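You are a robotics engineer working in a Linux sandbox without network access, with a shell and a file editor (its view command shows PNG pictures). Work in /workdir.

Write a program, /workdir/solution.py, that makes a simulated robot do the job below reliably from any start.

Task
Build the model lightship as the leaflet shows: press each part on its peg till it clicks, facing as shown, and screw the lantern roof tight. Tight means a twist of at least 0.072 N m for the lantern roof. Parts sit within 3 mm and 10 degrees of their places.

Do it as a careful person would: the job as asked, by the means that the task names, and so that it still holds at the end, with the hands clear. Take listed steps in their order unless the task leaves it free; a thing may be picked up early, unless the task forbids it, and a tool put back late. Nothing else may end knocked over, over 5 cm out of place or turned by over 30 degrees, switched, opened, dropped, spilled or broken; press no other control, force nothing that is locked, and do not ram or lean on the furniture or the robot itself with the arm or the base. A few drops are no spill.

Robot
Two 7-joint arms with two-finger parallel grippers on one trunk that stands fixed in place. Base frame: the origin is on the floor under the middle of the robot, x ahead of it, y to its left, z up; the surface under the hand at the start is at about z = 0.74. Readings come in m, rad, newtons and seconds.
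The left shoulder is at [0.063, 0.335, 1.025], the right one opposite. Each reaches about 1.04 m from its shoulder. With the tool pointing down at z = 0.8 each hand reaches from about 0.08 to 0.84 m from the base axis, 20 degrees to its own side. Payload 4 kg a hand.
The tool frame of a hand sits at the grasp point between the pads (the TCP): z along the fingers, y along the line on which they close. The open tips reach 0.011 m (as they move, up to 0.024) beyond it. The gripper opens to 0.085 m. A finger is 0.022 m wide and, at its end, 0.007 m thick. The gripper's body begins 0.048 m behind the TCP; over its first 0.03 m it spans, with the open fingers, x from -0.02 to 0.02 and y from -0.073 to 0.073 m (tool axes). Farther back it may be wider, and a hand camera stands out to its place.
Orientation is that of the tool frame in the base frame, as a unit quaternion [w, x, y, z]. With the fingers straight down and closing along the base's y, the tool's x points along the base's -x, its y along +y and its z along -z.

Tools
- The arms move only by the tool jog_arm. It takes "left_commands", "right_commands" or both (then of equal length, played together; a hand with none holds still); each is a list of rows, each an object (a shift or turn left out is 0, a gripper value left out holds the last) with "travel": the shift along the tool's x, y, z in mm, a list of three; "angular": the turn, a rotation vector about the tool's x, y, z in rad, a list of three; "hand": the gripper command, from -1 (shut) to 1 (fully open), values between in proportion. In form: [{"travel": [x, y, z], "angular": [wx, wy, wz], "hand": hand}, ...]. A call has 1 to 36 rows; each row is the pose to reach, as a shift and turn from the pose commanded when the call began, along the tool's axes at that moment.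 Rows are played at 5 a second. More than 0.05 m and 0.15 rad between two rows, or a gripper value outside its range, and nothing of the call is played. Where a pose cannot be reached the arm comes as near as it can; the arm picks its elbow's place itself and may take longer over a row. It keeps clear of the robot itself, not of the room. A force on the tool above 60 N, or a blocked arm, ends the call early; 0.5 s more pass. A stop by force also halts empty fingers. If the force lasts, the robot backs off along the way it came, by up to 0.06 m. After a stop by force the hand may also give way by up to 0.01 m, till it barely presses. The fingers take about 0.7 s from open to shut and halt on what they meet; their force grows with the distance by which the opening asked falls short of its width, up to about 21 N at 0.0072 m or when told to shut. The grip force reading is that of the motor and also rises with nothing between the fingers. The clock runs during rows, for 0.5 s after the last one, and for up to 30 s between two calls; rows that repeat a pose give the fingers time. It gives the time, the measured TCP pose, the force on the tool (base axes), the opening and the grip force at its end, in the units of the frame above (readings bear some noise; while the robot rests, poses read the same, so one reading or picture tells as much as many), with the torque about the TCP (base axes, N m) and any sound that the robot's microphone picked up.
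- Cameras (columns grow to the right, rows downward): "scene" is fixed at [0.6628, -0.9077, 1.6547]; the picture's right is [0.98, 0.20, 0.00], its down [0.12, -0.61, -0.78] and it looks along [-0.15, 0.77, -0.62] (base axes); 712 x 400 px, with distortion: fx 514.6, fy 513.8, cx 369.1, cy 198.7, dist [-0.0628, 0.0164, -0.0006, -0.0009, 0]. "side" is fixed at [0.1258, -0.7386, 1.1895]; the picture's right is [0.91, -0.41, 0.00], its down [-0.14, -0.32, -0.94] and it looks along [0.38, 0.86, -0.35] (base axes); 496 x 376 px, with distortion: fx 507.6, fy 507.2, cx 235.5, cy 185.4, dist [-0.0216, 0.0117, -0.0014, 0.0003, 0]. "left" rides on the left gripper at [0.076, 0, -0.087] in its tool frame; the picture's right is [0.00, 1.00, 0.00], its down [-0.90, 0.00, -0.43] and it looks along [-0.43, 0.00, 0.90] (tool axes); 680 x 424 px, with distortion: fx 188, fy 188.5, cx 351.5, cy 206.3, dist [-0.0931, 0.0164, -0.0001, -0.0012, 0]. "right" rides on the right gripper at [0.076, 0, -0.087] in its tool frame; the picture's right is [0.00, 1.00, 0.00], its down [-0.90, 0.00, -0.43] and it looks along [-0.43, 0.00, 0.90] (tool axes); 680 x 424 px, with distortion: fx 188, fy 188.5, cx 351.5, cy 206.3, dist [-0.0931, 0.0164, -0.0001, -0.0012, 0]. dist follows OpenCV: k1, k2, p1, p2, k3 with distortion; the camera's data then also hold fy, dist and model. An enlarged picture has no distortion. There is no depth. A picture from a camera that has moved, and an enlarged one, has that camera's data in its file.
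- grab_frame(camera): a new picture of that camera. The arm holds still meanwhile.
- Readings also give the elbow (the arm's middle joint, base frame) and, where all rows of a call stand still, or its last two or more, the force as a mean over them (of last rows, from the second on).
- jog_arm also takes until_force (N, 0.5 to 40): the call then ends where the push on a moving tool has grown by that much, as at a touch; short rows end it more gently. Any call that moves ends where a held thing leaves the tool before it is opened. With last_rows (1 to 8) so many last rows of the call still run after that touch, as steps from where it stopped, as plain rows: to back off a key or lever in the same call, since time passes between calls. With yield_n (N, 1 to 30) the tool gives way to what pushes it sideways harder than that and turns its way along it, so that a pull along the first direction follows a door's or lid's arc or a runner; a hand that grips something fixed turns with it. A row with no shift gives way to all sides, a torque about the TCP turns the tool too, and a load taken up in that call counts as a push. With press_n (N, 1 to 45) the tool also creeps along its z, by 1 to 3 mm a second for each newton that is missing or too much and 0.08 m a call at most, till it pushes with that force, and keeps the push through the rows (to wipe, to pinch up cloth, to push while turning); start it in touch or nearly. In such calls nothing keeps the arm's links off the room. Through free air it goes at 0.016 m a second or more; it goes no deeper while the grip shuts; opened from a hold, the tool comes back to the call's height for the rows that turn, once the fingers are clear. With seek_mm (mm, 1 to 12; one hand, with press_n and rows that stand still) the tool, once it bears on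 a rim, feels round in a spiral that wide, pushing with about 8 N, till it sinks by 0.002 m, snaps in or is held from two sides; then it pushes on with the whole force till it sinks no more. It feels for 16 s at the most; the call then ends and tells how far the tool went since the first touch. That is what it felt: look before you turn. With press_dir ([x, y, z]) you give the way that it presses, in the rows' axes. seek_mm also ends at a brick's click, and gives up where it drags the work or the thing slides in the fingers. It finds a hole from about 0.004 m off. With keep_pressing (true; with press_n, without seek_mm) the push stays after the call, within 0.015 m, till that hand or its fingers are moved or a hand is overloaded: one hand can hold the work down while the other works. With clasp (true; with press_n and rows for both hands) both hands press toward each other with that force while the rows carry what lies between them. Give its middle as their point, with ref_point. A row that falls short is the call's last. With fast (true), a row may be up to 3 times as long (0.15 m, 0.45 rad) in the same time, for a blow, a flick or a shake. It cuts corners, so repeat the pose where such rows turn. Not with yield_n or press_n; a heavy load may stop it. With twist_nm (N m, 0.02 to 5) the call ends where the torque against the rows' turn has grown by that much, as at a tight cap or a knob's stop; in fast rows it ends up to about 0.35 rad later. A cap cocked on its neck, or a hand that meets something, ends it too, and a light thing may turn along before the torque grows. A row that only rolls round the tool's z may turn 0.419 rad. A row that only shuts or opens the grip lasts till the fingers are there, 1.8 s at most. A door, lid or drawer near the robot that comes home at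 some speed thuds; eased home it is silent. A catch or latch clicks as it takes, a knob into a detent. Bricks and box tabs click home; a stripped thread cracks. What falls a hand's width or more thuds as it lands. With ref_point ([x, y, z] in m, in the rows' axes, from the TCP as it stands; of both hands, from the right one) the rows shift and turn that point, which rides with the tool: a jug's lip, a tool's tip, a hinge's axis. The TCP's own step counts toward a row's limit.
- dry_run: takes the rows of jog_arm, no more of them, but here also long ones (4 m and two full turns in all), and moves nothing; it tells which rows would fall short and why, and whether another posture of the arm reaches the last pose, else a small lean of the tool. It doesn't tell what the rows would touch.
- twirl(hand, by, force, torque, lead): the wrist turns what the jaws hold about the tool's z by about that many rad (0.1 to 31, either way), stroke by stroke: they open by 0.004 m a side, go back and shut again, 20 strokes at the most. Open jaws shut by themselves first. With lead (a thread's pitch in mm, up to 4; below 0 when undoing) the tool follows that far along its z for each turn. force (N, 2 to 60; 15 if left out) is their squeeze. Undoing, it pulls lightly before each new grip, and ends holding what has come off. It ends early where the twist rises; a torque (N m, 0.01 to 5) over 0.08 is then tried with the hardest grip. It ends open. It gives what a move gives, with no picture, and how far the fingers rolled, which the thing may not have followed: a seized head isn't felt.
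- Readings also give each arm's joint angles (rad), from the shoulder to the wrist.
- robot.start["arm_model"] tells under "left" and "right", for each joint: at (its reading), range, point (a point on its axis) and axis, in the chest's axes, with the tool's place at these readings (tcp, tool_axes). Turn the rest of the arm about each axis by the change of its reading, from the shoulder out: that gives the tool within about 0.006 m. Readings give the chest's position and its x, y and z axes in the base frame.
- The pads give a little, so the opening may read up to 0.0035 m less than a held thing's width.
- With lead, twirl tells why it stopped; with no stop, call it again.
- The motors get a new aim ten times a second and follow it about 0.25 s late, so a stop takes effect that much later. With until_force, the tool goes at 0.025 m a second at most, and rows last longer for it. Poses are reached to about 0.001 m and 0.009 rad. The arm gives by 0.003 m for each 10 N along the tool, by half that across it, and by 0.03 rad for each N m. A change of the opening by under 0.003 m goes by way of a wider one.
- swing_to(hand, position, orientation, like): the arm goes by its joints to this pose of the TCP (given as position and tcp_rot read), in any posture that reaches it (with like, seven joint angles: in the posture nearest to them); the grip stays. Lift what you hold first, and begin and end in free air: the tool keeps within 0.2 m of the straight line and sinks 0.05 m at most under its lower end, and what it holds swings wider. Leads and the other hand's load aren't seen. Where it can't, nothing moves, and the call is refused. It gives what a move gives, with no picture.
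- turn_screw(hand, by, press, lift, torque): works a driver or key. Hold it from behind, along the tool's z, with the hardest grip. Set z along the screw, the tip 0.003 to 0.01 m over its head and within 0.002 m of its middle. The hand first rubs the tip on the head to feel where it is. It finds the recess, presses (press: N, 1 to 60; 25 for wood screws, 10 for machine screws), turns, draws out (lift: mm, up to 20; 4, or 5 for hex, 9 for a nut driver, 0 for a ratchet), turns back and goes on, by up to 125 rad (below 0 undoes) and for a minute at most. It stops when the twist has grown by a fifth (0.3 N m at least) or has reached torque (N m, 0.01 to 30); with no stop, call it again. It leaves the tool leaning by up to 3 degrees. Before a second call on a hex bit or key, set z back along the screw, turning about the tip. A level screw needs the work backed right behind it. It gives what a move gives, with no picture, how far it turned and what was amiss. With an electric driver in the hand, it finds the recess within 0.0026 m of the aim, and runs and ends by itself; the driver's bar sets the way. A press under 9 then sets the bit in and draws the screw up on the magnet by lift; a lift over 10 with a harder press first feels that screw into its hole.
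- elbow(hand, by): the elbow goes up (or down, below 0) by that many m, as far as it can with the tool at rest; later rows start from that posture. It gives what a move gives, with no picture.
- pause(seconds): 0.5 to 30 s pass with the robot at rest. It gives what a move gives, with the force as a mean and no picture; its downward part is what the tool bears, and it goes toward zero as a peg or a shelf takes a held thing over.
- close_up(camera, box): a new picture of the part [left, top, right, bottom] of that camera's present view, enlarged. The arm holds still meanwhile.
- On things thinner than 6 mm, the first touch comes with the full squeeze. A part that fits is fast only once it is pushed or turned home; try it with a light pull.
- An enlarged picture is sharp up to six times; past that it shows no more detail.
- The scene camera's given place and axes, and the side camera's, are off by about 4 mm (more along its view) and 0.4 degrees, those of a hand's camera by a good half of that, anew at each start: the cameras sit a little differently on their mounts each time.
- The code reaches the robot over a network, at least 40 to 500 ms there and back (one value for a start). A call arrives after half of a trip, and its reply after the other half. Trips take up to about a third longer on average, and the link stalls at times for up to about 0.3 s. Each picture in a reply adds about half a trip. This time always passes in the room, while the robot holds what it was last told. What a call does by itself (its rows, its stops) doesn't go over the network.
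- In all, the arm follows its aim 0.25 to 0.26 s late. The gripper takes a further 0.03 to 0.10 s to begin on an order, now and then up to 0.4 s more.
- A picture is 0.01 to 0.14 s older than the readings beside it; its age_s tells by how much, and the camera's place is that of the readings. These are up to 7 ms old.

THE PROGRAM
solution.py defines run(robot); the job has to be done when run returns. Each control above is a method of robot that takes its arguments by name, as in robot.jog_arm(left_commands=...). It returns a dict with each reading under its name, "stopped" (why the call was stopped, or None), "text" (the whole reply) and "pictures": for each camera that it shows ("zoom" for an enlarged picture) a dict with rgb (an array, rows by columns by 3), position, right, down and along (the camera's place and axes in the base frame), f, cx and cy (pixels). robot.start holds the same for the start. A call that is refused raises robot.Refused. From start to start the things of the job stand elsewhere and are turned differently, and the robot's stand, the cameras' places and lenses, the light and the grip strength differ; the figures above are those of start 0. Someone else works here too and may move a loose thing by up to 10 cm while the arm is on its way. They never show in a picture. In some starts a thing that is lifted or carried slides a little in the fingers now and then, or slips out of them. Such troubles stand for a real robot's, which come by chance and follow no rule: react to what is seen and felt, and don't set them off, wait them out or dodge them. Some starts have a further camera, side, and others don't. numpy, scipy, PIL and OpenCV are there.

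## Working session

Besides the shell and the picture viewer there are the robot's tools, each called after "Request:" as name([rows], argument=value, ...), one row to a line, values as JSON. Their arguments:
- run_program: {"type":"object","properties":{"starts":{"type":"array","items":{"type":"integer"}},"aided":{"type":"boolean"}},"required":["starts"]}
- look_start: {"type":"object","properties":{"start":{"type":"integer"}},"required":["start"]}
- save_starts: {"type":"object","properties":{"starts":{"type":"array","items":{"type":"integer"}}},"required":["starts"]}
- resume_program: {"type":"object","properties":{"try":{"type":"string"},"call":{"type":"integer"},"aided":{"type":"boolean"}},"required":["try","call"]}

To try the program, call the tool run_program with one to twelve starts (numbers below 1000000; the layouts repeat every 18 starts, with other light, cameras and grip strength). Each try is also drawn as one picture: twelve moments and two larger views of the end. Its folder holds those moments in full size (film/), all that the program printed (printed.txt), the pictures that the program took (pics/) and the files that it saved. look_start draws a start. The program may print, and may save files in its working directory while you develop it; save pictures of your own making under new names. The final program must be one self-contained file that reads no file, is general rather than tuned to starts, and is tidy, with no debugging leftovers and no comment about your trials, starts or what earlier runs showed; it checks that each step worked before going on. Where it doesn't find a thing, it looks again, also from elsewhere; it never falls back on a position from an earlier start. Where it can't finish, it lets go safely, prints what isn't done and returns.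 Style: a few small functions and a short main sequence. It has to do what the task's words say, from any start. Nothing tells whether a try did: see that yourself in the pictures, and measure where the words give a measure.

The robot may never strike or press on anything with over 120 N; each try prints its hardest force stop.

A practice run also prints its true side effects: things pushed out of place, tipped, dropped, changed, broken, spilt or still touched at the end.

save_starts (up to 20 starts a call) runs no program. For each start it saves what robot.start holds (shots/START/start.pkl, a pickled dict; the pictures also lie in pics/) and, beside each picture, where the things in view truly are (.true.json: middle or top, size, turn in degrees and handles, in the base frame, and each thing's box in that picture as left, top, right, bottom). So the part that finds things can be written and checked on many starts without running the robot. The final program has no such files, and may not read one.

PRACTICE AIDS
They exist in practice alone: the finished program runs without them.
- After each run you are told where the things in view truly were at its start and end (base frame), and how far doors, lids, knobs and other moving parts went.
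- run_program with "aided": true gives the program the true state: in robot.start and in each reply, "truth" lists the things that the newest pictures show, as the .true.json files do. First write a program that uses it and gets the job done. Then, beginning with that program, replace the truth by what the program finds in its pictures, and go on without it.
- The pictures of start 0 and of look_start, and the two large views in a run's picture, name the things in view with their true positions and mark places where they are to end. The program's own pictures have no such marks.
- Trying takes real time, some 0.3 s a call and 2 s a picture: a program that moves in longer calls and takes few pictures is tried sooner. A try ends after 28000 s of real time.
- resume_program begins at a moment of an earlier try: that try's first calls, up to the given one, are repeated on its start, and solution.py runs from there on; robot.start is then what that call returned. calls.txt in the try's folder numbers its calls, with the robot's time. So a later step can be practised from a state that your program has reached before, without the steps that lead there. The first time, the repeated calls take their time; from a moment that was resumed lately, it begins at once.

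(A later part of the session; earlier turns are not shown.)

```bash
cd /workdir; cat src/a_geom.py src/b_models.py
```

```text
from dataclasses import dataclass
from functools import lru_cache, partial
from itertools import product
from operator import attrgetter, itemgetter

import cv2
import numpy as np
from scipy.spatial import ConvexHull, cKDTree
from scipy.spatial.transform import Rotation

MM = 0.001
TABLE = 0.74


# ---------------------------------------------------------------- poses

def pose(position=(0, 0, 0), turn=(0, 0, 0)):
    """A 4x4 pose from a position and a rotation vector or matrix."""
    T = np.eye(4)
    T[:3, :3] = turn if np.ndim(turn) == 2 else Rotation.from_rotvec(turn).as_matrix()
    T[:3, 3] = position
    return T


def upright(position, yaw=0.0):
    return pose(position, (0, 0, yaw))


def apply(T, points):
    return np.asarray(points) @ T[:3, :3].T + T[:3, 3]


def inverse(T):
    return pose(-T[:3, :3].T @ T[:3, 3], T[:3, :3].T)


def rotvec(T):
    return Rotation.from_matrix(T[:3, :3]).as_rotvec()


def yaw_of(T):
    return np.arctan2(T[1, 0], T[0, 0])


def lean_of(T):
    return np.arccos(np.clip(T[2, 2], -1, 1))


def wrap(angle, period=2 * np.pi):
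    return (angle + period / 2) % period - period / 2


def nudged(T, step):
    """T shifted by step[:3] and turned about its own origin by step[3:] (base axes)."""
    return pose(T[:3, 3] + step[:3], pose(turn=step[3:])[:3, :3] @ T[:3, :3])


# ---------------------------------------------------------------- shapes (sizes in mm)

def lathe(colour, *profile, at=(0, 0, 0), axis="z", sides=32):
    """A convex solid of revolution from (radius, height) pairs."""
    a = np.arange(sides) * 2 * np.pi / sides
    points = np.vstack([np.c_[r * np.cos(a), r * np.sin(a), np.full(sides, h)] for r, h in profile])
    return colour, np.roll(points, {"z": 0, "x": 1, "y": 2}[axis], axis=1) + at


def circle(radius, z):
    """A mere line: the rim of a hole, a band or a rail."""
    return lathe("line", (radius, z), (radius, z + 0.01))


def block(colour, length, width, low, high, at=(0, 0), corner=0.0, bevel=0.0):
    """A box with rounded upright corners and a bevelled top."""
    a = np.concatenate([np.linspace(0, np.pi / 2, 5) + k * np.pi / 2 for k in range(4)])
    signs = np.repeat([[1, 1], [-1, 1], [-1, -1], [1, -1]], 5, axis=0)
    rings = [np.c_[signs * (np.array([length, width]) / 2 - corner - inset) + corner * np.c_[np.cos(a), np.sin(a)] + at,
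                   np.full(20, z)] for inset, z in ((0, low), (0, high - bevel), (bevel, high))]
    return colour, np.vstack(rings)


def slab(colour, *layers):
    """A convex solid through (half outline, height) layers, mirrored about its long axis."""
    return colour, np.array([(x, side * y, z) for outline, z in layers for x, y in outline for side in (1, -1)], float)


def shifted(solids, offset):
    return [(colour, points + offset) for colour, points in solids]


def thinned(rows, most):
    return rows if len(rows) <= most else rows[np.linspace(0, len(rows) - 1, most).astype(int)]


class Shape:
    """Coloured convex solids, with points on their edges and faces to compare with pictures."""

    def __init__(self, *solids):
        hulls = [ConvexHull(points * MM) for _, points in solids]
        painted = [(colour, self.skin_points(hull)) for hull, (colour, _) in zip(hulls, solids) if colour != "line"]
        self.solids = solids
        self.colours = sorted({colour for colour, _ in solids})
        self.edges = np.vstack([self.edge_points(hull) for hull in hulls])
        self.skin = np.vstack([np.c_[skin, np.full(len(skin), self.colours.index(colour))]
                               [(colour != "glass") | (np.abs(skin[:, 5]) < 0.5)] for colour, skin in painted])
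        self.opaque = [(np.unique(hull.equations.round(7), axis=0), hull.min_bound, hull.max_bound)
                       for hull, (colour, _) in zip(hulls, solids) if colour not in ("glass", "line")]
        corners = np.vstack([hull.points for hull in hulls])
        self.corners = corners[ConvexHull(corners).vertices]
        self.low, self.high = corners.min(0), corners.max(0)
        self.middle, self.radius = (self.low + self.high) / 2, np.linalg.norm(self.high - self.low) / 2
        self.spread = np.linalg.norm(corners[:, :2], axis=1).max()

    @staticmethod
    def edge_points(hull):
        """Rows of point, direction, the normals of the two faces that meet there, and a lot number."""
        face, corner = np.nonzero(hull.neighbors > np.arange(len(hull.neighbors))[:, None])
        normals = np.c_[hull.equations[face, :3], hull.equations[hull.neighbors[face, corner], :3]]
        a, b = (hull.points[hull.simplices[face, (corner + k) % 3]] for k in (1, 2))
        length = np.linalg.norm(b - a, axis=1)
        counts = np.ceil(length / MM).astype(int) * (np.sum(normals[:, :3] * normals[:, 3:], axis=1) < 0.9999)
        i = np.repeat(np.arange(len(counts)), counts)
        share = (np.arange(len(i)) - (counts.cumsum() - counts)[i] + 0.5) / counts[i]
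        lots = np.arange(len(i)) * 0.618 % 1 * MM * counts[i] / length[i]
        return np.c_[a[i] + (b - a)[i] * share[:, None], (b - a)[i] / length[i, None], normals[i], lots]

    @staticmethod
    def skin_points(hull):
        """Rows of point and normal, spread evenly over the faces."""
        corners = hull.points[hull.simplices]
        areas = np.linalg.norm(np.cross(corners[:, 1] - corners[:, 0], corners[:, 2] - corners[:, 0]), axis=1).cumsum()
        count = int(np.clip(areas[-1] / 2 / (2 * MM) ** 2, 8, 6000))
        faces = np.searchsorted(areas, (np.arange(count) + 0.5) / count * areas[-1])
        shares = np.random.default_rng(0).dirichlet([1, 1, 1], count)
        return np.c_[np.einsum("nk,nkj->nj", shares, corners[faces]), hull.equations[faces, :3]]

    def hides(self, points, eye, grow=-0.2 * MM):
        """Which points lie in or behind this shape as seen from the eye (all in its own frame)."""
        hidden = np.zeros(len(points), bool)
        sight = eye - points + 1e-9
        for planes, low, high in self.opaque:
            ends = (low - MM - points) / sight, (high + MM - points) / sight
            near = np.flatnonzero(~hidden & (np.maximum(np.minimum(*ends).max(1), 0) < np.maximum(*ends).min(1)))
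            rate = sight[near] @ planes[:, :3].T + 1e-12
            way = (grow - points[near] @ planes[:, :3].T - planes[:, 3]) / rate
            hidden[near] = np.where(rate < 0, way, 0).max(1).clip(0) < np.where(rate > 0, way, 1).min(1).clip(None, 1)
        return hidden

    def gap(self, points):
        """How near the points (in its own frame) come to this shape; below zero inside it."""
        gaps = [(points @ planes[:, :3].T + planes[:, 3]).max(1).min(initial=1.0) for planes, _, _ in self.opaque]
        return min(gaps, default=1.0)

    def outline(self, eye):
        """Points and directions on the outline and the sharp edges that face the eye."""
        e = self.edges
        sight = eye - e[:, :3]
        front = [np.einsum("ij,ij->i", sight, e[:, k:k + 3]) > 0 for k in (6, 9)]
        sharp = np.einsum("ij,ij->i", e[:, 6:9], e[:, 9:12]) < 0.6
        e = e[(front[0] != front[1]) | (front[0] & sharp)]
        sight = eye - e[:, :3]
        return e[np.linalg.norm(np.cross(sight, e[:, 3:6]), axis=1) > e[:, 12] * np.linalg.norm(sight, axis=1), :6]

    def faces(self, eye):
        """Skin points that face the eye, about evenly spread in its picture."""
        sight = eye - self.skin[:, :3]
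        facing = np.einsum("ij,ij->i", sight, self.skin[:, 3:6]) / np.linalg.norm(sight, axis=1)
        return self.skin[facing > 0.1 + 0.8 * (np.arange(len(facing)) * 0.618 % 1)]


# ---------------------------------------------------------------- the kit and the gripper (sizes in mm)

def round_peg(radius, low, high, x, y=0):
    return lathe("grey", (radius, low), (radius, high - 0.8), (radius - 0.7, high), at=(x, y, 0), sides=16)


def flat_peg(length, width, low, high, x, y=0):
    return block("grey", length, width, low, high, at=(x, y), bevel=0.7)


def cowl(colour, *profile):
    return lathe(colour, *profile, axis="x", at=(0, 0, 25.55))


SHEER = np.c_[[-188.7, -183.7, -170.6, -150, -110, -50, 20, 70, 110, 145, 172, 189],
              [6.05, 17, 29.1, 37.1, 41.5, 42.9, 43, 39.9, 32.8, 23.2, 11.5, 2]]
DECK = np.c_[[-186.7, -182, -169.5, -149.5, -109.9, -50, 19.9, 69.8, 109.6, 144.3, 171.1, 187],
             [5.6, 15.8, 27.4, 35.1, 39.5, 40.9, 41, 37.9, 30.8, 21.3, 9.7, 0.9]]
HULL = Shape(
    block("black", 420.3, 134.4, 0, 10.5, corner=24.6, bevel=1.5), block("sea", 412.7, 126.3, 10, 13.8, corner=22),
    slab("red", (SHEER * [0.94, 0.84], 11), (SHEER, 49.9)), slab("wood", (DECK, 48), (DECK, 50)),
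    round_peg(2.93, 50, 61.7, -168.7), round_peg(2.93, 50, 61.7, 111.2), round_peg(5.5, 50, 60.8, 24.5),
    round_peg(2.8, 13.8, 21.2, 170.7, -44.6), flat_peg(30, 9.8, 50, 57.8, -56), flat_peg(4.6, 9.3, 50, 56.7, 146.8),
    *[flat_peg(13.4, 4, 50, 55.3, -128.6, side * 19.9) for side in (1, -1)],
    *[flat_peg(4.4, 4.4, 50, 57.2, 71.8, side * 20.2) for side in (1, -1)])
LEAFLET = Shape(slab("white", ([(0, 215), (196, 215)], 0), ([(0, 215)], 3), ([(150, 215), (154, 215)], 265)))
RACK = Shape(block("wood", 90, 26, 0, 6))
BOAT = np.array([(end * x, y) for end in (1, -1) for x, y in ((22.4, 1.3), (19.1, 4.2), (12.3, 6.6), (4.5, 7.8))])


@dataclass(frozen=True, eq=False)
class Kind:
    """A kind of part: its shape, the turn after which it looks alike (0 if round), and how to hold it.

    A grip is the direction in which the fingers close, the width there and its middle along the part's x.
    The finger tips go as low as the first of the heights that is free.
    """
    name: str
    shape: Shape
    period: float
    grips: tuple
    heights: tuple


WINDLASS = Kind("windlass", Shape(
    block("black", 16, 24, 0, 10.4, corner=3),
    lathe("black", (5, -2.6), (6, -1.6), (6, 1.6), (5, 2.6), axis="y", at=(0, 0, 14.1)),
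    lathe("black", (3.1, -11), (3.1, 11), axis="y", at=(0, 0, 14.1)),
    *[lathe("black", (1.2, end * 5.6), (5, end * 12), axis="y", at=(0, 0, 14.1)) for end in (1, -1)]),
    np.pi, ((0, 16, 0), (90, 24, 0)), (3,))
DECKHOUSE = Kind("deckhouse", Shape(
    block("white", 84, 40, 0, 21, corner=3), block("sage", 83.6, 39.6, 20, 22, corner=3),
    flat_peg(4.4, 4.4, 21, 28.3, -29.3), round_peg(3.75, 21, 29.7, -4), flat_peg(8, 10.5, 21, 29.3, 25)),
    2 * np.pi, ((90, 40, 0),), (4,))
VENTILATOR = Kind("ventilator", Shape(
    lathe("white", (6.5, 0), (6.5, 21.7)), cowl("white", (3, -6.45), (5.45, -3), (6.2, 1.4), (5.2, 6.1)),
    cowl("white", (4.4, -4.3), (8, 7.1))),
    2 * np.pi, ((0, 13.6, 0.3), (90, 13, -8)), (11,))
LIFEBOAT = Kind("lifeboat", Shape(
    slab("orange", (BOAT * [0.76, 0.8], 0), (BOAT, 12.5), (BOAT * [0.82, 0.3], 15))),
    np.pi, ((90, 15.6, 0),), (3,))
HORN = Kind("fog horn", Shape(
    lathe("blue", (6.5, 0), (6.5, 21.2)), cowl("blue", (3, 6.5), (5.5, 3), (6, -6.1), (5, -11)),
    cowl("blue", (3.1, -0.2), (8.9, -12))),
    2 * np.pi, ((0, 18.5, -2.75), (90, 13, 6.5)), (11,))
FUNNEL = Kind("funnel", Shape(
    lathe("yellow", (9.5, 0), (9.5, 33.5)), lathe("black", (9.5, 33.5), (9.5, 41.2)),
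    lathe("tan", (9.5, 41.2), (9.5, 41.8)), lathe("black", (7.7, 41), (7.7, 42.2))),
    0, ((0, 19, 0),), (16, 24))
WHEELHOUSE = Kind("wheelhouse", Shape(
    block("brown", 23, 31, 0, 21, corner=2), block("white", 26, 34, 20, 22, corner=1)),
    np.pi, ((90, 34, 0), (0, 26, 0)), (4,))
TOWER = Kind("light tower", Shape(
    lathe("red", (15.3, 0), (10.3, 69)), lathe("white", (13.35, 28), (11.97, 47)),
    lathe("grey", (4.85, 68), (4.85, 76)), lathe("grey", (1.95, 75), (1.95, 107))),
    0, ((0, 24.5, 0),), (40, 52))
GALLERY = Kind("railed gallery", Shape(
    lathe("black", (23, 0), (23, 3.8)), lathe("black", (10, 3), (10, 6.5)), circle(5.6, 6.5), circle(23, 11.2)),
    0, ((0, 46, 0),), (2,))
LENS = Kind("beacon lens", Shape(
    lathe("yellow", (6, 0), (7.9, 4), (7.9, 15), (6, 19)), lathe("black", (2.3, 18), (2.3, 19.1))),
    0, ((0, 15.6, 0),), (9,))
SLEEVE = Kind("lantern sleeve", Shape(
    lathe("glass", (12.7, 0), (12.7, 26)), circle(12.7, 0), circle(12.7, 24)),
    0, ((0, 25, 0),), (14,))
ROOF = Kind("lantern roof", Shape(
    lathe("red", (14.8, 0), (14.8, 9.1), (4, 19.2)), lathe("red", (4, 18), (2.9, 24))),
    0, ((0, 29.6, 0),), (2,))
BUOY = Kind("buoy", Shape(
    lathe("green", (9, 0), (9, 10.7), (3, 27.6)), lathe("green", (2.9, 26), (2.9, 31.7))),
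    0, ((0, 18, 0),), (3,))
MAST = Kind("mast", Shape(
    lathe("tan", (7, 0), (7, 17.6)), lathe("tan", (3.2, 17), (1.85, 107.7)), lathe("white", (6, 77.6), (6, 83.7))),
    0, ((0, 12, 0),), (66,))

# The leaflet's steps: a part and where its foot ends in the hull's frame. All parts face the bow.
STEPS = [
    (WINDLASS, (146.8, 0, 50)), (DECKHOUSE, (-56, 0, 50)),
    (VENTILATOR, (71.8, 20.2, 50)), (VENTILATOR, (71.8, -20.2, 50)),
    (LIFEBOAT, (-128.6, 19.9, 50)), (LIFEBOAT, (-128.6, -19.9, 50)),
    (HORN, (-85.3, 0, 72)), (FUNNEL, (-60, 0, 72)), (WHEELHOUSE, (-31, 0, 72)), (TOWER, (24.5, 0, 50)),
    (GALLERY, (24.5, 0, 120)), (LENS, (24.5, 0, 126.8)), (SLEEVE, (24.5, 0, 124)), (ROOF, (24.5, 0, 150)),
    (BUOY, (170.7, -44.6, 13.8)), (MAST, (-168.7, 0, 50)), (MAST, (111.2, 0, 50))]
SLIDING = (GALLERY, LENS, SLEEVE, ROOF)
PLAINEST_FIRST = (DECKHOUSE, MAST, GALLERY, WHEELHOUSE, LIFEBOAT, ROOF, TOWER, LENS, FUNNEL, BUOY, HORN, VENTILATOR,
                  WINDLASS, SLEEVE)


def tip_of(opening):
    """How far the finger tips reach beyond the TCP at this opening."""
    return np.sqrt(0.0571 ** 2 - (opening / 2 - 0.0049) ** 2) - 0.032


@lru_cache(maxsize=None)
def fingers(opening_mm):
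    """The fingers with their links, in the tool's frame."""
    w, tip = opening_mm / 2, tip_of(opening_mm * MM) / MM
    pad = (w, tip), (w + 8, tip), (w + 8, tip - 38), (w, tip - 38)
    knuckle = (w + 5, tip - 17), (w + 14, tip - 24), (w + 32, tip - 47), (w + 32, tip - 57), (w + 2, tip - 50)
    links = (w + 2, tip - 42), (w + 14, tip - 40), (w + 32, tip - 50), (70, -90), (25, -90), (7, -77)
    return Shape(*[("black", np.array([(x, side * y, z) for x in (half, -half) for y, z in outline]))
                   for half, outline in ((11, pad), (13.5, knuckle), (19.5, links)) for side in (1, -1)])


PAD = [(side * (6 + 4.9 * np.cos(a)), 6 + 4.9 * np.sin(a)) for side in (1, -1) for a in np.linspace(0, np.pi / 2, 7)]
OPEN_PADS = Shape(*[("black", np.array([(x, side * y, z) for x, z in PAD + [(10.9, -26.4), (-10.9, -26.4)] for y in ys]))
                    for side in (1, -1) for ys in ((42.6, 44.1), (42.6, 49.25))])
WRIST = Shape(block("black", 62, 76, -150, -63, corner=15), lathe("white", (47, -360), (47, -125), sides=12),
              block("black", 38, 34, -125, -80, at=(82, 0)), block("black", 125, 40, -135, -108, at=(2, 0)),
              block("black", 30, 40, -135, -82, at=(-47, 0)), block("white", 60, 96, -170, -128, at=(56, 0)))
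```

```bash
cd /workdir; cat src/c_fit.py src/d_hand.py
```

```text
# ---------------------------------------------------------------- fitting shapes to pictures

# A colour is a stretch of log(red / green), log(yellow / blue) and a range of log brightness.
COLOURS = {
    "black": ((-0.06, 0), (0.02, 0.03), 0, 4.3), "grey": ((0, -0.02), (0.04, 0.12), 4.0, 5.3),
    "white": ((-0.06, 0.02), (0.05, 0.13), 4.3, 6), "brown": ((0, 0), (0.35, 0.6), 0, 4.4),
    "red": ((0.45, 0.3), (1.3, 0.85), 0, 5), "orange": ((0.38, 0.65), (0.56, 1.1), 3.5, 5.2),
    "yellow": ((0.13, 0.58), (0.2, 1.5), 3.3, 5.4), "green": ((-0.42, 0.21), (-1.05, 0.09), 0, 4.5),
    "blue": ((-0.3, -0.42), (-0.6, -0.8), 0, 4.8), "sea": ((-0.12, -0.1), (-0.62, -0.5), 4.0, 5.1),
    "sage": ((-0.2, 0.05), (-0.28, 0.04), 4.0, 5), "tan": ((0.17, 0.52), (0.28, 0.76), 3.4, 4.9),
    "wood": ((0.12, 0.3), (0.22, 0.52), 4.3, 5.4), "mat": ((-0.26, 0.02), (-0.42, -0.03), 3.7, 4.9),
    "glass": ((-0.14, -0.05), (0.08, 0.22), 3.8, 5.1), "slate": ((-0.11, -0.15), (-0.15, -0.2), 3.9, 4.7)}


class View:
    """An enlarged (undistorted) picture and the pose of the camera that took it."""

    def __init__(self, picture, mount=np.eye(4), cast=(0, 0, 0)):
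        u, _, vt = np.linalg.svd(np.array([picture["right"], picture["down"], picture["along"]], float).T)
        self.given = pose(picture["position"], u @ vt)
        self.camera = self.given @ mount
        self.f, self.centre = picture["f"], np.array([picture["cx"], picture["cy"]])
        self.rgb = np.asarray(picture["rgb"])
        self.size = np.array(self.rgb.shape[1::-1])
        smooth = cv2.GaussianBlur(self.rgb.astype(np.float32), (0, 0), 0.9)
        self.tone = cv2.transform(np.sqrt(smooth / 255), np.array([[1 / 3] * 3, [1, -1, 0], [0.4, 0.4, -0.8]]))
        self.chroma = cv2.transform(np.log(smooth + 10), np.array([[1, -1, 0], [0.5, 0.5, -1], [1 / 3] * 3]))
        self.chroma -= np.float32(cast)
        self.layers = {}

    @property
    def eye(self):
        return self.camera[:3, 3]

    def pixels(self, points):
        q = apply(inverse(self.camera), points)
        return q[..., :2] / np.maximum(q[..., 2:], 1e-4) * self.f + self.centre

    def on_plane(self, pixels, z):
        q = (np.asarray(pixels, float) - self.centre) / self.f
        ray = np.concatenate([q, np.ones_like(q[..., :1])], -1) @ self.camera[:3, :3].T
        return self.eye + ray * ((z - self.eye[2]) / ray[..., 2:])

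    def scale(self, point):
        """Pixels to a metre at that point."""
        return self.f / max(apply(inverse(self.camera), point)[2], 0.01)

    def shows(self, pixels, margin=2):
        return ((pixels > margin) & (pixels < self.size - 1 - margin)).all(-1)

    def coloured(self, colour):
        """How like that colour each pixel is, from 0 to 1."""
        a, b, dark, bright = map(np.float32, COLOURS[colour])
        off, light = self.chroma[..., :2] - a, self.chroma[..., 2]
        off = off - (off @ (b - a) / np.sum((b - a) ** 2)).clip(0, 1)[..., None] * (b - a)
        return 1 / (1 + (np.sum(off ** 2, -1) / 0.1 ** 2 + (light - light.clip(dark, bright)) ** 2 / 0.25 ** 2) ** 2)

    def layer(self, name, shrink):
        """A colour's map, or that of the edges' directions (as doubled angles), at a smaller size."""
        if (name, shrink) not in self.layers:
            image = self.tone if name == "edges" else self.coloured(name)
            image = cv2.resize(image, None, fx=1 / shrink, fy=1 / shrink, interpolation=cv2.INTER_AREA)
            if name == "edges":
                x, y = (cv2.Sobel(image, -1, *order, scale=1 / 8) for order in ((1, 0), (0, 1)))
                xx, yy, xy = (x * x).sum(2), (y * y).sum(2), (x * y).sum(2)
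                image = cv2.GaussianBlur(np.dstack([xx - yy, 2 * xy]) / (xx + yy + 0.018 ** 2)[..., None], (0, 0), 0.6)
            self.layers[name, shrink] = image
        return self.layers[name, shrink]

    def probe(self, name, points, shifts, grain):
        """That layer at each of the points under each of the shifts."""
        shrink = 2 ** (round(2 * np.log2(max(grain * self.scale(points[0]), 1))) / 2)
        x, y, z = (np.add.outer(a, b, dtype=np.float32) for a, b in zip(
            apply(inverse(self.camera), points).T, self.camera[:3, :3].T @ shifts.T))
        u, v = (c / z * float(self.f / shrink) + float((m + 0.5) / shrink - 0.5) for c, m in zip((x, y), self.centre))
        return cv2.remap(self.layer(name, shrink), u, v, cv2.INTER_LINEAR)


def sample(image, pixels):
    pixels = pixels.astype(np.float32)
    return cv2.remap(image, pixels[..., 0], pixels[..., 1], cv2.INTER_LINEAR, borderMode=cv2.BORDER_REPLICATE)


def in_sight(view, shape, T, rows, covers, most):
    """Those of the rows (which begin with a point of the shape) that the view shows."""
    rows = thinned(rows[view.shows(view.pixels(apply(T, rows[:, :3])))], 3 * most)
    for cover, place, grow in [(shape, T, -0.15 * MM)] + [(cover, place, 0.5 * MM) for cover, place in covers]:
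        rows = rows[~cover.hides(apply(inverse(place) @ T, rows[:, :3]), apply(inverse(place), view.eye), grow)]
    return thinned(rows, most)


def seen_edges(view, shape, T, covers=(), most=500):
    return in_sight(view, shape, T, shape.outline(apply(inverse(T), view.eye)), covers, most)


def drawn(view, edges, T):
    """Those edge points in the base frame, as pixels, and their normals in the picture."""
    points = apply(T, edges[:, :3])
    pixels = view.pixels(points)
    ahead = view.pixels(apply(T, edges[:, :3] + MM * edges[:, 3:])) - pixels
    return points, pixels, ahead[:, ::-1] * [1, -1] / np.linalg.norm(ahead, axis=1, keepdims=True)


def edge_offsets(view, pixels, normals, reach):
    """How far along each normal the picture's nearest clear edge lies, and how clear it is (0 to 1)."""
    steps = np.arange(-np.ceil(reach) - 2, np.ceil(reach) + 3)
    along = normals[:, None, ::-1] * [1, -1]
    lines = pixels[:, None] + steps[:, None] * normals[:, None]
    tone = sum(sample(view.tone, lines + k * along) for k in (-1.2, 0, 1.2)) / 3
    slope = np.linalg.norm(tone[:, 2:] - tone[:, :-2], axis=2) / 2
    before, here, after = slope[:, :-2], slope[:, 1:-1], slope[:, 2:]
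    merit = here / (here + 0.03) * (here >= np.maximum(before, after)) * np.exp(-(steps[2:-2] / reach) ** 2)
    best = np.arange(len(pixels)), merit.argmax(1)
    bend = np.minimum(before[best] - 2 * here[best] + after[best], -1e-9)
    offsets = steps[2:-2][best[1]] + np.clip((before[best] - after[best]) / (2 * bend), -0.5, 0.5)
    return offsets, (merit[best] > 0) * here[best] ** 2 / (here[best] ** 2 + 0.008 ** 2)


def evidence(view, edges, T, reach):
    """Normal equations for the shift and turn that would lay the edges on the picture's, and each edge's weight."""
    if not len(edges):
        return np.zeros((6, 6)), np.zeros(6), np.zeros(0)
    points, pixels, normals = drawn(view, edges, T)
    scale = view.scale(points.mean(0))
    reach = max(reach * scale, 2.0)
    offsets, clear = edge_offsets(view, pixels, normals, reach)
    weights = clear / (1 + (offsets / (0.45 * reach)) ** 2) ** 2
    q = apply(inverse(view.camera), points)
    pushes = np.c_[normals, -np.sum(normals * q[:, :2] / q[:, 2:], axis=1)] * view.f / q[:, 2:] @ view.camera[:3, :3].T
    J = np.c_[pushes, np.cross(points - T[:3, 3], pushes)]
    noise = max(0.4 * MM * scale, 1.0)
    return J.T * weights @ J / noise ** 2, J.T @ (weights * offsets) / noise ** 2, weights


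def difference(T, start):
    return np.r_[T[:3, 3] - start[:3, 3], rotvec(T @ inverse(start))]


def leeway(shift, turn, axes=np.eye(3)):
    """How firmly a pose is known, from its likely shifts (mm) and turns (rad) along those axes."""
    both = np.kron(np.eye(2), axes)
    return both @ np.diag(np.r_[np.multiply(shift, MM), turn] ** -2.0) @ both.T


def standing(turn=0.5):
    return leeway((10, 10, 0.02), (1e-4, 1e-4, turn))


def fit(views, shape, T, firmness, covers=(), reach=1.5 * MM):
    """Move a shape onto the edges in the views."""
    start = T
    for spans in np.geomspace(reach, 0.25 * MM, 9).reshape(3, 3):
        seen = [seen_edges(view, shape, T, covers) for view in views]
        for span in spans:
            H, g = firmness, firmness @ difference(start, T)
            for view, edges in zip(views, seen):
                more = evidence(view, edges, T, span)
                H, g = H + more[0], g + more[1]
            T = nudged(T, np.linalg.solve(H, g))
    return T


def support(view, shape, T, covers=()):
    """The share of the shape's edges that the view bears out."""
    weights = evidence(view, seen_edges(view, shape, T, covers), T, 0.3 * MM)[2]
    return weights.sum() / max(len(weights), 30)


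# ---------------------------------------------------------------- searching pictures for shapes

def edge_match(views, shape, T, shifts, grain, covers):
    """How well the pictures' edges follow the shape's under each shift; edges that all run one way count less."""
    total, count = np.zeros(len(shifts)), 0
    for view in views:
        points, _, normals = drawn(view, seen_edges(view, shape, T, covers, 120), T)
        if len(points):
            a, b = np.float32(normals).T
            doubled, seen = np.c_[a * a - b * b, 2 * a * b], view.probe("edges", points, shifts, grain)
            agreement = (seen @ doubled[:, :, None]).sum(0)
            total += agreement[:, 0] - 0.6 * np.linalg.norm(seen.sum(0) - agreement * doubled.mean(0), axis=1)
            count += len(points)
    return total.clip(0) / max(count, 30)


def colour_match(views, shape, T, shifts, grain, covers):
    """How much of the shape has its own colour in the pictures under each shift."""
    total, count = np.full(len(shifts), 0.8), 2
    for view in views:
        faces = in_sight(view, shape, T, shape.faces(apply(inverse(T), view.eye)), covers, 60)
        for index in np.unique(faces[:, 6]):
            points = apply(T, faces[faces[:, 6] == index, :3])
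            total += view.probe(shape.colours[int(index)], points, shifts, grain).sum(0)
        count += len(faces)
    return total / count


def match(views, shape, T, shifts, grain, covers=(), least_colour=0.0):
    colours = colour_match(views, shape, T, shifts, grain, covers)
    edges = edge_match(views, shape, T, shifts, grain, covers) if colours.max() > least_colour else 0
    return colours * (0.1 + edges)


def lattice(*reaches, step):
    """Points a step apart that reach that far each way along x, y and z."""
    axes = [np.arange(-(reach // step), reach // step + 1) * step for reach in (*reaches, 0)[:3]]
    return np.stack(np.meshgrid(*axes), -1).reshape(-1, 3)


def sweep(views, shape, T, reach, turn, covers=(), axes=np.eye(3)):
    """The best match within that reach along the axes and that turn about the upright, from coarse to fine."""
    step = max(reach) / 12
    while True:
        step = max(step, 0.5 * MM)
        shifts = lattice(*reach, step=step) @ axes.T
        count = min(int(np.ceil(turn * shape.spread / (2 * step))), 12)
        poses = [nudged(T, np.r_[0, 0, 0, 0, 0, yaw]) for yaw in np.linspace(-turn, turn, 2 * count + 1)]
        scores = np.array([match(views, shape, turned, shifts, 0.7 * step, covers) for turned in poses])
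        i, k = np.unravel_index(scores.argmax(), scores.shape)
        T = nudged(poses[i], np.r_[shifts[k], 0, 0, 0])
        if step == 0.5 * MM:
            return T
        reach, turn, step = np.minimum(reach, 2.1 * step), turn / max(count, 2), step / 2.5


def likeness(views, shape, T, covers=()):
    """How well the pictures bear the shape out at that pose."""
    return match(views, shape, T, np.zeros((1, 3)), 0.6 * MM, covers)[0]


def facing_views(views, point):
    """The three views that show the point nearest to their middle."""
    offsets = np.array([np.abs(view.pixels(point) / view.size - 0.5).max() for view in views])
    return [views[i] for i in np.argsort(offsets)[:3] if offsets[i] < 0.46]


def polish(views, shape, T, reach, turn, covers):
    """The best pose near a rough one, after how well the shape shows there and stands out from its ground."""
    views = facing_views(views, apply(T, shape.middle))
    T = fit(views, shape, sweep(views, shape, T, (reach, reach), turn, covers), standing(turn + 1e-4), covers, MM)
    around = 2.2 * shape.spread * np.array([upright((0, 0, 0), a)[:3, 0] for a in np.arange(8) * np.pi / 4])
    return likeness(views, shape, T, covers) * (1 - colour_match(views, shape, T, around, 2 * MM, covers).mean()), T


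def search(views, shape, stances, middle, reach, possible, covers=(), most=5):
    """The likeliest poses of the shape at the possible spots round that middle, each with its likeness.

    Stances are its ways to stand, as poses over the base frame's origin.
    """
    step = max(2 * MM, shape.spread / 9)
    tile, rows = lattice(16.5 * step, 16.5 * step, step=step), []
    for centre in middle + lattice(*np.add(reach, 16 * step), step=33 * step):
        shifts = tile[possible(centre + tile)]
        seen = facing_views(views, centre + apply(stances[0], shape.middle))[:2]
        for i, stance in enumerate(stances if seen and len(shifts) else ()):
            scores = match(seen, shape, pose(centre) @ stance, shifts, 0.7 * step, covers, least_colour=0.3)
            if i == 0 and scores.max() < 0.03:
                break
            rows += [(scores[k], i, *(centre + shifts[k])) for k in np.argsort(-scores)[:40]]
    rows, found = np.array(sorted(rows, reverse=True)).reshape(-1, 5), []
    while len(rows) and len(found) < most:
        here, guesses = np.linalg.norm(rows[:, 2:] - rows[0, 2:], axis=1) < 0.8 * shape.spread + 5 * MM, []
        for T in (pose(spot) @ stances[int(i)] for _, i, *spot in rows[here]):
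            if len(guesses) < 3 and all(np.linalg.norm(difference(T, guess)[3:]) > 0.6 for guess in guesses):
                guesses.append(T)
        turn = 0.3 * (len(stances) > 1)
        found.append(max((polish(views, shape, T, 3 * step, turn, covers) for T in guesses), key=itemgetter(0)))
        rows = rows[~here]
    return sorted(found, key=itemgetter(0), reverse=True)


# ---------------------------------------------------------------- moving a hand

UPPER_ARM, FOREARM, WRIST_TO_TCP, FULL_OPENING = 0.421, 0.314, 0.309, 0.085
CAMERA = pose([0.0758, 0, -0.0868], [-0.3488, -0.3488, 1.5427])


class Mishap(Exception):
    """Something did not go as planned, and calls for a fresh look and another go."""


def pointing(heading, tilt=0.0):
    """The tool pointing down with its camera toward the heading, the fingers tilted that way."""
    return Rotation.from_euler("ZXY", [heading, np.pi, tilt]).as_matrix()


def raised(T, by):
    return pose(T[:3, 3] + [0, 0, by], T[:3, :3])


class Hand:
    """One arm with its gripper, its camera and the part that it holds."""

    def __init__(self, robot, side):
        self.robot, self.side, self.sign = robot, side, 1 if side == "left" else -1
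        self.shoulder = np.array(robot.start["chest position"]) + robot.start["arm_model"][side]["point"][1]
        self.home, self.other_home = (pose([0.36, 0.36 * s - 0.02, 1.08], pointing(0)) for s in (self.sign, -self.sign))
        self.lens, self.mount, self.cast, self.bias = robot.start["pictures"][side], None, None, np.zeros(6)
        self.part, self.held, self.grasp, self.heard = None, None, None, ""
        self.note(robot.start)

    def note(self, reply):
        w, x, y, z = reply[self.side + "_tcp_rot"]
        self.reading = pose(reply[self.side + "_position"], Rotation.from_quat([x, y, z, w]).as_matrix())
        self.opening, self.reply = reply[self.side + "_opening"], reply
        self.heard += str(reply.get("heard") or "")
        if self.part:
            self.part.pose = self.tool @ self.held
            if self.opening < 2 * MM:
                raise Mishap(f"the {self.part.kind.name} slipped out of the fingers")
        return reply["stopped"]

    @property
    def tool(self):
        return nudged(self.reading, self.bias)

    def fingers(self):
        return fingers(round(self.opening / MM)), self.tool

    def bearing(self, tool):
        """The direction from the shoulder to the wrist, and the wrist's offset from the shoulder."""
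        arm = apply(tool, [0, 0, -WRIST_TO_TCP]) - self.shoulder
        return np.arctan2(arm[1], arm[0]), arm

    def forearm(self, tool):
        """The forearm's axes in this pose, with the elbow up."""
        bearing, arm = self.bearing(tool)
        span = np.linalg.norm(arm)
        bend = np.arccos(np.clip((FOREARM ** 2 + span ** 2 - UPPER_ARM ** 2) / (2 * FOREARM * span), -1, 1))
        return Rotation.from_euler("ZY", [bearing, bend - np.arcsin(arm[2] / span)]).as_matrix()

    def strain(self, tool):
        """How near the arm is to a limit, or to the other arm at its home, in this pose: 1 and more is too much."""
        x, y, z = (self.forearm(tool).T @ tool[:3, :3]).T
        arm, other = self.bearing(tool)[1], (self.other_home[:3, 3] - self.shoulder)[:2]
        apart = min(np.linalg.norm(other - arm[:2] * min(1, other @ arm[:2] / (arm[:2] @ arm[:2]))),
                    np.linalg.norm((self.other_home - tool)[:2, 3]))
        flex, twist, roll = np.arccos(z[0]), np.arctan2(z[1], -z[2]), np.arctan2(y[0], x[0])
        return max(abs(np.linalg.norm(arm) - 0.495) / 0.232, abs(flex - 1.05) / 0.92, abs(twist) / 1.3,
                   abs(roll) / 2.75, 0.23 / (apart + MM))

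    def raise_elbow(self):
        """Bring the elbow back up if it has swung aside."""
        top = apply(self.tool, [0, 0, -WRIST_TO_TCP]) - FOREARM * self.forearm(self.tool)[:, 0]
        if np.linalg.norm(top - self.reply[self.side + "_elbow"]) > 0.11:
            self.note(self.robot.elbow(hand=self.side, by=0.2))

    def unfold(self):
        """Swing home by the joints, into the posture with the elbow up."""
        like = [0.15 + 0.05 * self.sign, 0.2, 0.1 + 0.1 * self.sign, 1.6, 0, 1.35, 0]
        self.note(self.robot.swing_to(hand=self.side, position=self.home[:3, 3].tolist(),
                                      orientation=[0, 1, 0, 0], like=like))

    def between(self, a, b, step=45 * MM):
        """Poses along the straight way from a to b; the wrist rolls the way round that it can."""
        ends = []
        for T in (a, b):
            axis = np.cross([0, 0, -1], T[:3, 2])
            lean = axis / np.sinc(np.arccos(np.clip(-T[2, 2], -1, 1)) / np.pi)
            bearing = self.bearing(T)[0]
            ends.append(np.r_[T[:3, 3], lean, bearing + wrap(yaw_of(pose(turn=-lean) @ T) - bearing)])
        change = ends[1] - ends[0]
        count = int(max(np.linalg.norm(change[:3]) / step, np.linalg.norm(change[3:]) / 0.14)) + 1
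        return [pose(p[:3], p[3:6]) @ pose(turn=pointing(p[6])) for p in np.linspace(*ends, count + 1)[1:]]

    def play(self, poses, opening=None, **options):
        """Go through the poses, a row each; returns why the arm stopped early, or None."""
        grip = {} if opening is None else {"hand": float(np.clip(2 * opening / FULL_OPENING - 1, -1, 1))}
        for first in range(0, len(poses), 21):
            steps = [inverse(self.tool) @ T for T in poses[first:first + 21]]
            rows = [{"travel": (T[:3, 3] / MM).tolist(), "angular": rotvec(T).tolist(), **grip} for T in steps]
            if self.note(self.robot.jog_arm(**{self.side + "_commands": rows}, **options)):
                return self.reply["stopped"]
            if np.linalg.norm((self.tool - poses[first + len(rows) - 1])[:3, 3]) > 15 * MM:
                return "it fell short"
        return None

    def move(self, *targets, opening=None, step=45 * MM, **options):
        poses = []
        for a, b in zip((self.tool, *targets), targets):
            poses += self.between(a, b, step) + [b]
        return self.play(poses, opening, **options)

    def settle(self, target, point=(0, 0, 0), within=0.4 * MM):
        """Edge toward the target until that point of the tool stands over its place."""
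        for _ in range(3):
            error = apply(target, point) - apply(self.tool, point)
            if np.linalg.norm(error[:2]) < within:
                break
            self.play([pose(0.45 * error) @ self.tool])

    def grip(self, opening):
        self.play([self.tool], opening)

    def shoot(self, box):
        return self.robot.close_up(camera=self.side, box=box)["pictures"]["zoom"]

    def look(self, points):
        """An enlarged picture that takes in the points, with the arm at rest."""
        self.note(self.robot.pause(seconds=0.5))
        lens = self.lens
        q = apply(inverse(self.tool @ CAMERA @ self.mount), points)
        q = (q[:, :2] / q[:, 2:].clip(0.02)).clip(-1.6, 1.6)
        r2 = (q ** 2).sum(1, keepdims=True)
        pixels = q * (1 + lens["dist"][0] * r2 + lens["dist"][1] * r2 ** 2) * lens["f"] + [lens["cx"], lens["cy"]]
        size = np.array(lens["rgb"].shape[1::-1])
        half = size * np.clip((np.ptp(pixels, axis=0) / size).max(), 1 / 6, 0.9) / 2
        middle = ((pixels.min(0) + pixels.max(0)) / 2).clip(half, size - 1 - half)
        view = View(self.shoot(np.r_[middle - half, middle + half].round().astype(int).tolist()), self.mount, self.cast)
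        self.bias = difference(view.given @ inverse(CAMERA), self.reading)
        self.note(self.reply | {"heard": None})
        return view

    def calibrate(self, of_table, of_fingers):
        """Learn the camera's colour cast from the green mat, and how it sits on its mount from the open fingers."""
        chroma = np.vstack([View(picture).chroma[::4, ::4].reshape(-1, 3) for picture in of_table])
        green = chroma[(chroma[:, 0] < -0.2) & (chroma[:, 1] - chroma[:, 0] > 0.2), :2]
        self.cast = (*(np.median(green, 0) - [-0.345, -0.005]), 0) if len(green) > 3000 else (0, 0, 0)
        views = [View(picture) for picture in of_fingers]
        for view in views:
            view.camera = CAMERA
        shifts = lattice(9 * MM, 9 * MM, 9 * MM, step=MM)
        T = pose(shifts[edge_match(views, OPEN_PADS, np.eye(4), shifts, 0.7 * MM, ()).argmax()])
        T = fit(views, OPEN_PADS, T, leeway((3, 3, 3), (0.003,) * 3), reach=MM)
        self.mount = inverse(T @ CAMERA) @ CAMERA
```

```bash
cd /workdir; cat src/e_scene.py src/f_plan.py
```

```text
# ---------------------------------------------------------------- what stands where

MIDDLE, REACH, CELL = np.array([0.6, 0.1, 0]), (0.42, 0.56), 6 * MM


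@dataclass(eq=False)
class Thing:
    shape: Shape
    pose: np.ndarray
    kind: Kind = None

    def box(self, margin):
        """The corners of a box round it."""
        return apply(self.pose, list(product(*zip(self.shape.low - margin, self.shape.high + margin))))

    def points(self):
        return apply(self.pose, np.vstack([self.shape.skin[:, :3], self.shape.edges[::3, :3]]))

    def stands_on(self, spots, margin):
        """Which of the spots on the table it takes up."""
        outline = ConvexHull(apply(self.pose, self.shape.corners)[:, :2]).equations
        return (spots[..., :2] @ outline[:, :2].T + outline[:, 2]).max(-1) < margin


def standing_ways(kind):
    foot = TABLE + (RACK.high[2] if kind is MAST else 0)
    return [upright((0, 0, foot), yaw) for yaw in np.arange(0, kind.period - 0.01, np.pi / 12)] or [upright((0, 0, foot))]


def locate(views, shape, guess, reach, turn):
    """The pose of a large thing on the table from a rough guess, which may be the wrong way round."""
    rough = sweep(views, shape, guess, reach, turn)
    poses = [sweep(views, shape, rough @ pose(turn=(0, 0, yaw)), (0.02, 0.02), 0.05) for yaw in (0, np.pi)]
    return fit(views, shape, max(poses, key=partial(likeness, views, shape)), standing())


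class Scene:
    """The ship as built so far, the loose parts, and all else that is in the way."""

    def __init__(self, views):
        across = upright(MIDDLE + [0, 0, TABLE], -np.pi / 2)
        self.ship = Thing(HULL, locate(views, HULL, across, (0.2, 0.2), np.pi / 2))
        behind = upright(self.ship.pose[:3, 3] + [0.12, 0, 0])
        self.leaflet = Thing(LEAFLET, locate(views, LEAFLET, behind, (0.08, 0.12), 0.4))
        self.steps, self.parts, self.racks, self.false_finds = list(STEPS), [], [], []
        self.map_table(views)
        self.find_parts(views)

    def map_table(self, views):
        """Find where the table is bare, and put up points for the walls, cards and boxes that bound it."""
        shifts = lattice(*REACH, step=CELL)
        cells = (MIDDLE + shifts).reshape(len(np.unique(shifts[:, 1])), -1, 3)
        bare = np.max([view.probe(colour, np.array([MIDDLE + [0, 0, TABLE]]), shifts, CELL / 2)[0]
                       for view in views for colour in ("wood", "mat", "slate")], 0).reshape(cells.shape[:2]) > 0.6
        blocked = cv2.morphologyEx(np.uint8(~bare), cv2.MORPH_CLOSE, np.ones((3, 3)))
        self.blocked = cv2.morphologyEx(blocked, cv2.MORPH_OPEN, np.ones((9, 9))) > 0
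        self.blocked |= self.leaflet.stands_on(cells, 0)
        near, side = cells[0, self.blocked.mean(0) < 0.6, 0].min(), cells[self.blocked.mean(1) < 0.6, 0, 1].max()
        self.blocked |= cells[..., 0] < near
        things = self.blocked & ((cells[..., 0] > near + 0.03) | (cells[..., 1] > side))
        things &= ~self.leaflet.stands_on(cells, 0.025)
        count, labels, sizes, _ = cv2.connectedComponentsWithStats(np.uint8(things))
        tall = things & (sizes[labels, cv2.CC_STAT_WIDTH] * CELL > 0.16)
        rim = things & ~cv2.erode(np.uint8(things), np.ones((3, 3))).astype(bool)
        layers = [cells[rim & (tall | (z < 0.09))] + [0, 0, TABLE + z] for z in np.arange(0, 0.45, 0.01)]
        self.clutter = np.vstack(layers + [cells[things & ~tall] + [0, 0, TABLE + 0.085]])

    def find_ship(self, views):
        self.ship.pose = locate(views, self.ship.shape, self.ship.pose, (0.12, 0.12), 0.8)

    def find_parts(self, views):
        """Search the views afresh for all the parts that are still to be mounted."""
        self.parts = []
        for kind in PLAINEST_FIRST:
            count = sum(kind is wanted for wanted, _ in self.steps)
            found = search(views, kind.shape, standing_ways(kind), MIDDLE, REACH, self.vacant, most=count + 2) if count else []
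            wrong = [spot for other, spot in self.false_finds if other is kind]
            found = [T for score, T in found if score > 0.1 and all(np.linalg.norm(T[:3, 3] - w) > 0.01 for w in wrong)]
            self.parts += [Thing(kind.shape, T, kind) for T in found[:count]]
        masts = [part.pose[:3, 3] for part in self.loose(MAST)]
        if len(masts) == 2 and not self.racks:
            (x, y, _), (dx, dy, _) = np.mean(masts, 0), masts[1] - masts[0]
            self.racks = [Thing(RACK, upright((x, y, TABLE), np.arctan2(dy, dx)))]

    def loose(self, kind):
        return [part for part in self.parts if part.kind is kind]

    def vacant(self, spots, margin=4 * MM, but=None):
        """Which of the spots are on the table and not taken up by anything known."""
        column, row = (np.round((spots - MIDDLE)[:, :2] / CELL) + np.array(self.blocked.shape[::-1]) // 2).astype(int).T
        vacant = ~self.blocked[row.clip(0, len(self.blocked) - 1), column.clip(0, self.blocked.shape[1] - 1)]
        for thing in self.things(but):
            if vacant.any() and np.linalg.norm((spots - thing.pose[:3, 3])[:, :2], axis=1).min() < 2 * thing.shape.radius + margin:
                vacant &= ~thing.stands_on(spots, margin)
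        return vacant

    def free_spot(self, near, but):
        """A roomy spot on the table near that one."""
        spots = near + lattice(0.15, 0.2, step=0.01)
        taken = cKDTree(self.obstacles(but)[:, :2]).query(spots[:, :2])[0]
        merit = np.minimum(taken, 0.08) - 0.15 * np.linalg.norm(spots - near, axis=1)
        merit -= sum(~self.vacant(spots + [dx, 0, 0], but=but) for dx in (-0.06, 0))
        return spots[merit.argmax()]

    def things(self, but=None):
        return [thing for thing in [self.ship, self.leaflet, *self.parts] if thing is not but]

    def obstacles(self, but=None):
        points = np.vstack([self.clutter] + [thing.points() for thing in self.things(but) + self.racks])
        return points[np.unique((points / (3 * MM)).round() @ [1e6, 1e3, 1], return_index=True)[1]]

    def covers(self, but=None):
        return [(thing.shape, thing.pose) for thing in self.things(but)]

    def skyline(self, but=None):
        """The height that clears everything that somebody might have moved."""
        return max(thing.pose[2, 3] + thing.shape.high[2] for thing in [self.ship, *self.parts] if thing is not but)

    def seat(self):
        """Where the next part belongs."""
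        return self.ship.pose @ pose(np.multiply(self.steps[0][1], MM))

    def around_seat(self, peg):
        """The next part's peg, or else the rest of the ship, in the frame of the seat."""
        return Shape(*[(colour, points) for colour, points in shifted(self.ship.shape.solids, -np.array(self.steps[0][1]))
                       if peg == (colour == "grey" and np.linalg.norm(points[:, :2].mean(0)) < 3 < points[:, 2].max())])

    def peg(self):
        return self.around_seat(peg=True)

    def build(self, part):
        self.parts.remove(part)
        self.ship.shape = Shape(*self.ship.shape.solids, *shifted(part.shape.solids, self.steps.pop(0)[1]))


# ---------------------------------------------------------------- choosing grips and ways

GENTLY = {"step": 5 * MM, "until_force": 5}


@dataclass(eq=False)
class Grasp:
    """A way to hold a part: the tool's pose in the part's frame."""
    hand: Hand
    tool: np.ndarray
    widths: tuple
    opening: float
    cost: float


@dataclass(eq=False)
class Move:
    """A part's way from one pose to another in one grasp."""
    cost: float = np.inf
    part: Thing = None
    grasp: Grasp = None
    start: np.ndarray = None
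    goal: np.ndarray = None
    final: bool = True


def grasps(kind, hands, tilts=range(-40, 41, 8), skews=(0,)):
    """The kind's grips, with the fingers tilted about their closing line or skewed about the upright (in degrees)."""
    for hand, (rank, (closing, width, middle)), skew, side, height, tilt, spare in product(
            hands, enumerate(kind.grips), skews, (90, -90) if kind.period else (90,), kind.heights, np.radians(tilts), (14, 7)):
        turn = pointing(np.radians(closing + skew + side), tilt)
        tip = turn @ [8 * np.sin(tilt), 0, 5] + [middle, 0, 0]
        tip[2] = height + 11 * abs(np.sin(tilt))
        span = np.ptp(kind.shape.corners @ turn[:, 1]) if skew else width * MM
        cost = 6 * rank + 0.3 * abs(skew) + 12 * abs(tilt) + 0.1 * (height - kind.heights[0]) + 0.2 * (14 - spare)
        if span + spare * MM < FULL_OPENING:
            tool = pose(tip * MM - turn[:, 2] * tip_of(width * MM), turn)
            yield Grasp(hand, tool, (width * MM - 4 * MM, span + 4 * MM), span + spare * MM, cost)


def alike(kind, T):
    """The poses in which the part stands just as it does at T."""
    return [T @ pose(turn=(0, 0, yaw)) for yaw in np.arange(0, 6.28, kind.period or np.pi / 12)]


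def room(tool, opening, points):
    """How far the hand, in this pose, keeps from the points."""
    local = apply(inverse(tool), points)
    local = local[(np.abs(local[:, :2]) < 0.13).all(1) & (local[:, 2] < 0.05)]
    return min(fingers(round(opening / MM)).gap(local), WRIST.gap(local))


def screened(tool, spot, points):
    """Whether any of the points stands between the camera and the spot."""
    sight = (tool @ CAMERA)[:3, 3] - spot
    shares = ((points - spot) @ sight / (sight @ sight)).clip(0.2, 1)
    return (np.linalg.norm(points - spot - shares[:, None] * sight, axis=1) < 9 * MM).any()


def best_stance(grasp, poses, points):
    """Of the part's poses, the one at which this grasp is easiest, and its cost."""
    strains = [max(grasp.hand.strain(raised(T @ grasp.tool, z)) for z in (0, 0.06)) for T in poses]
    points = points[(points[:, 2] > poses[0][2, 3] + MM) & (np.abs(points[:, :2] - poses[0][:2, 3]) < 0.35).all(1)]
    best = np.inf, None
    for i in np.argsort(strains):
        tool = poses[i] @ grasp.tool
        cost = 3 * strains[i] ** 8 + 0.3 * abs(wrap(yaw_of(tool) - grasp.hand.bearing(tool)[0]))
        if strains[i] < 1 and cost < best[0]:
            gap = min(room(raised(tool, z), grasp.opening, points) for z in (0, 15 * MM, 40 * MM))
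            cost += max(0, 9 - gap / MM) ** 2 * 0.2 if gap > MM else np.inf
            cost += 1.5 * screened(raised(tool, 0.05), poses[i][:3, 3], points)
            best = min(best, (cost, poses[i]), key=itemgetter(0))
    return best


def plan_move(choices, part, start, goals, points):
    """The cheapest way to take a part from the start to one of the goals in one of those grasps."""
    best = Move()
    for grasp in sorted(choices, key=attrgetter("cost")):
        if grasp.cost >= best.cost:
            break
        pick = best_stance(grasp, alike(part.kind, start), points)
        if grasp.cost + pick[0] < best.cost:
            place = best_stance(grasp, goals, points)
            best = min(best, Move(grasp.cost + pick[0] + place[0], part, grasp, pick[1], place[1]), key=attrgetter("cost"))
    return best


def plan(hands, scene, part):
    """The part's next move: onto the ship, or first to a handier spot on the table."""
    points, seats = scene.obstacles(part), alike(part.kind, scene.seat())
    direct = plan_move(grasps(part.kind, hands), part, part.pose, seats, points)
    if direct.cost < 9:
        return direct
    spot = scene.free_spot(np.array([0.36, 0, TABLE]), part)
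    stops = [upright(spot, yaw) for yaw in np.arange(0, part.kind.period or 0.1, np.pi / 6)]
    onward = [plan_move(grasps(part.kind, hands), part, stop, seats, points).cost for stop in stops]
    goals = [T for stop, cost in zip(stops, onward) if cost < min(onward) + 1 for T in alike(part.kind, stop)]
    choices = grasps(part.kind, hands, skews=(0, 20, -20, 35, -35) if part.kind.period else (0,))
    relay = plan_move(choices, part, part.pose, goals, points) if goals else Move()
    relay.cost, relay.final = relay.cost + min(onward) + 4, False
    return min(direct, relay, key=attrgetter("cost"))


def clearance(hand, tool, points):
    """How far the hand and its load keep from the points in that pose, up to 1 cm; below zero out of reach."""
    gaps = [0.01, room(tool, hand.opening, points), 0.2 * (1.05 - hand.strain(tool))]
    if hand.part:
        gaps.append(hand.part.shape.gap(apply(inverse(tool @ hand.held), points)))
    return min(gaps)


def route(hand, scene, target):
    """The stops on a way to the target: over everything if the arm reaches so high, else round the tallest things."""
    body = hand.fingers()[0].corners
    body = np.vstack([body, apply(hand.held, hand.part.shape.corners)]) if hand.part else body
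    points, floor = scene.obstacles(hand.part), scene.skyline(hand.part) + 12 * MM
    inside = pose([0.42, (hand.tool[1, 3] + target[1, 3]) / 2, 0], pointing(hand.bearing(target)[0]))
    best = -np.inf, None
    for height, stops in product(floor + np.r_[0:0.17:0.02, -0.02:TABLE + 0.02 - floor:-0.02], ([], [inside])):
        way = [raised(T, max(0, height - apply(T, body)[:, 2].min())) for T in [hand.tool, *stops, target]]
        poses = [T for a, b in zip(way, way[1:]) for T in hand.between(a, b, 20 * MM)]
        gap = min(clearance(hand, T, points[points[:, 2] > height - 12 * MM]) for T in poses)
        best = max(best, (gap - MM * bool(best[1]), way), key=itemgetter(0))
        if gap > 8 * MM:
            return way
    print("no clear way %.1f" % (best[0] / MM))  #D
    return best[1]


def travel(hand, scene, target, opening=None):
    if hand.move(*route(hand, scene, target), opening=opening) or hand.move(target, **(GENTLY if hand.part else {})):
        hand.move(raised(hand.tool, 0.03))
        raise Mishap(f"the {hand.side} arm was stopped on its way")
    hand.raise_elbow()


def park(hands, scene):
    for hand in hands:
        if np.linalg.norm(difference(hand.tool, hand.home)) > 0.05:
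            travel(hand, scene, hand.home)
```

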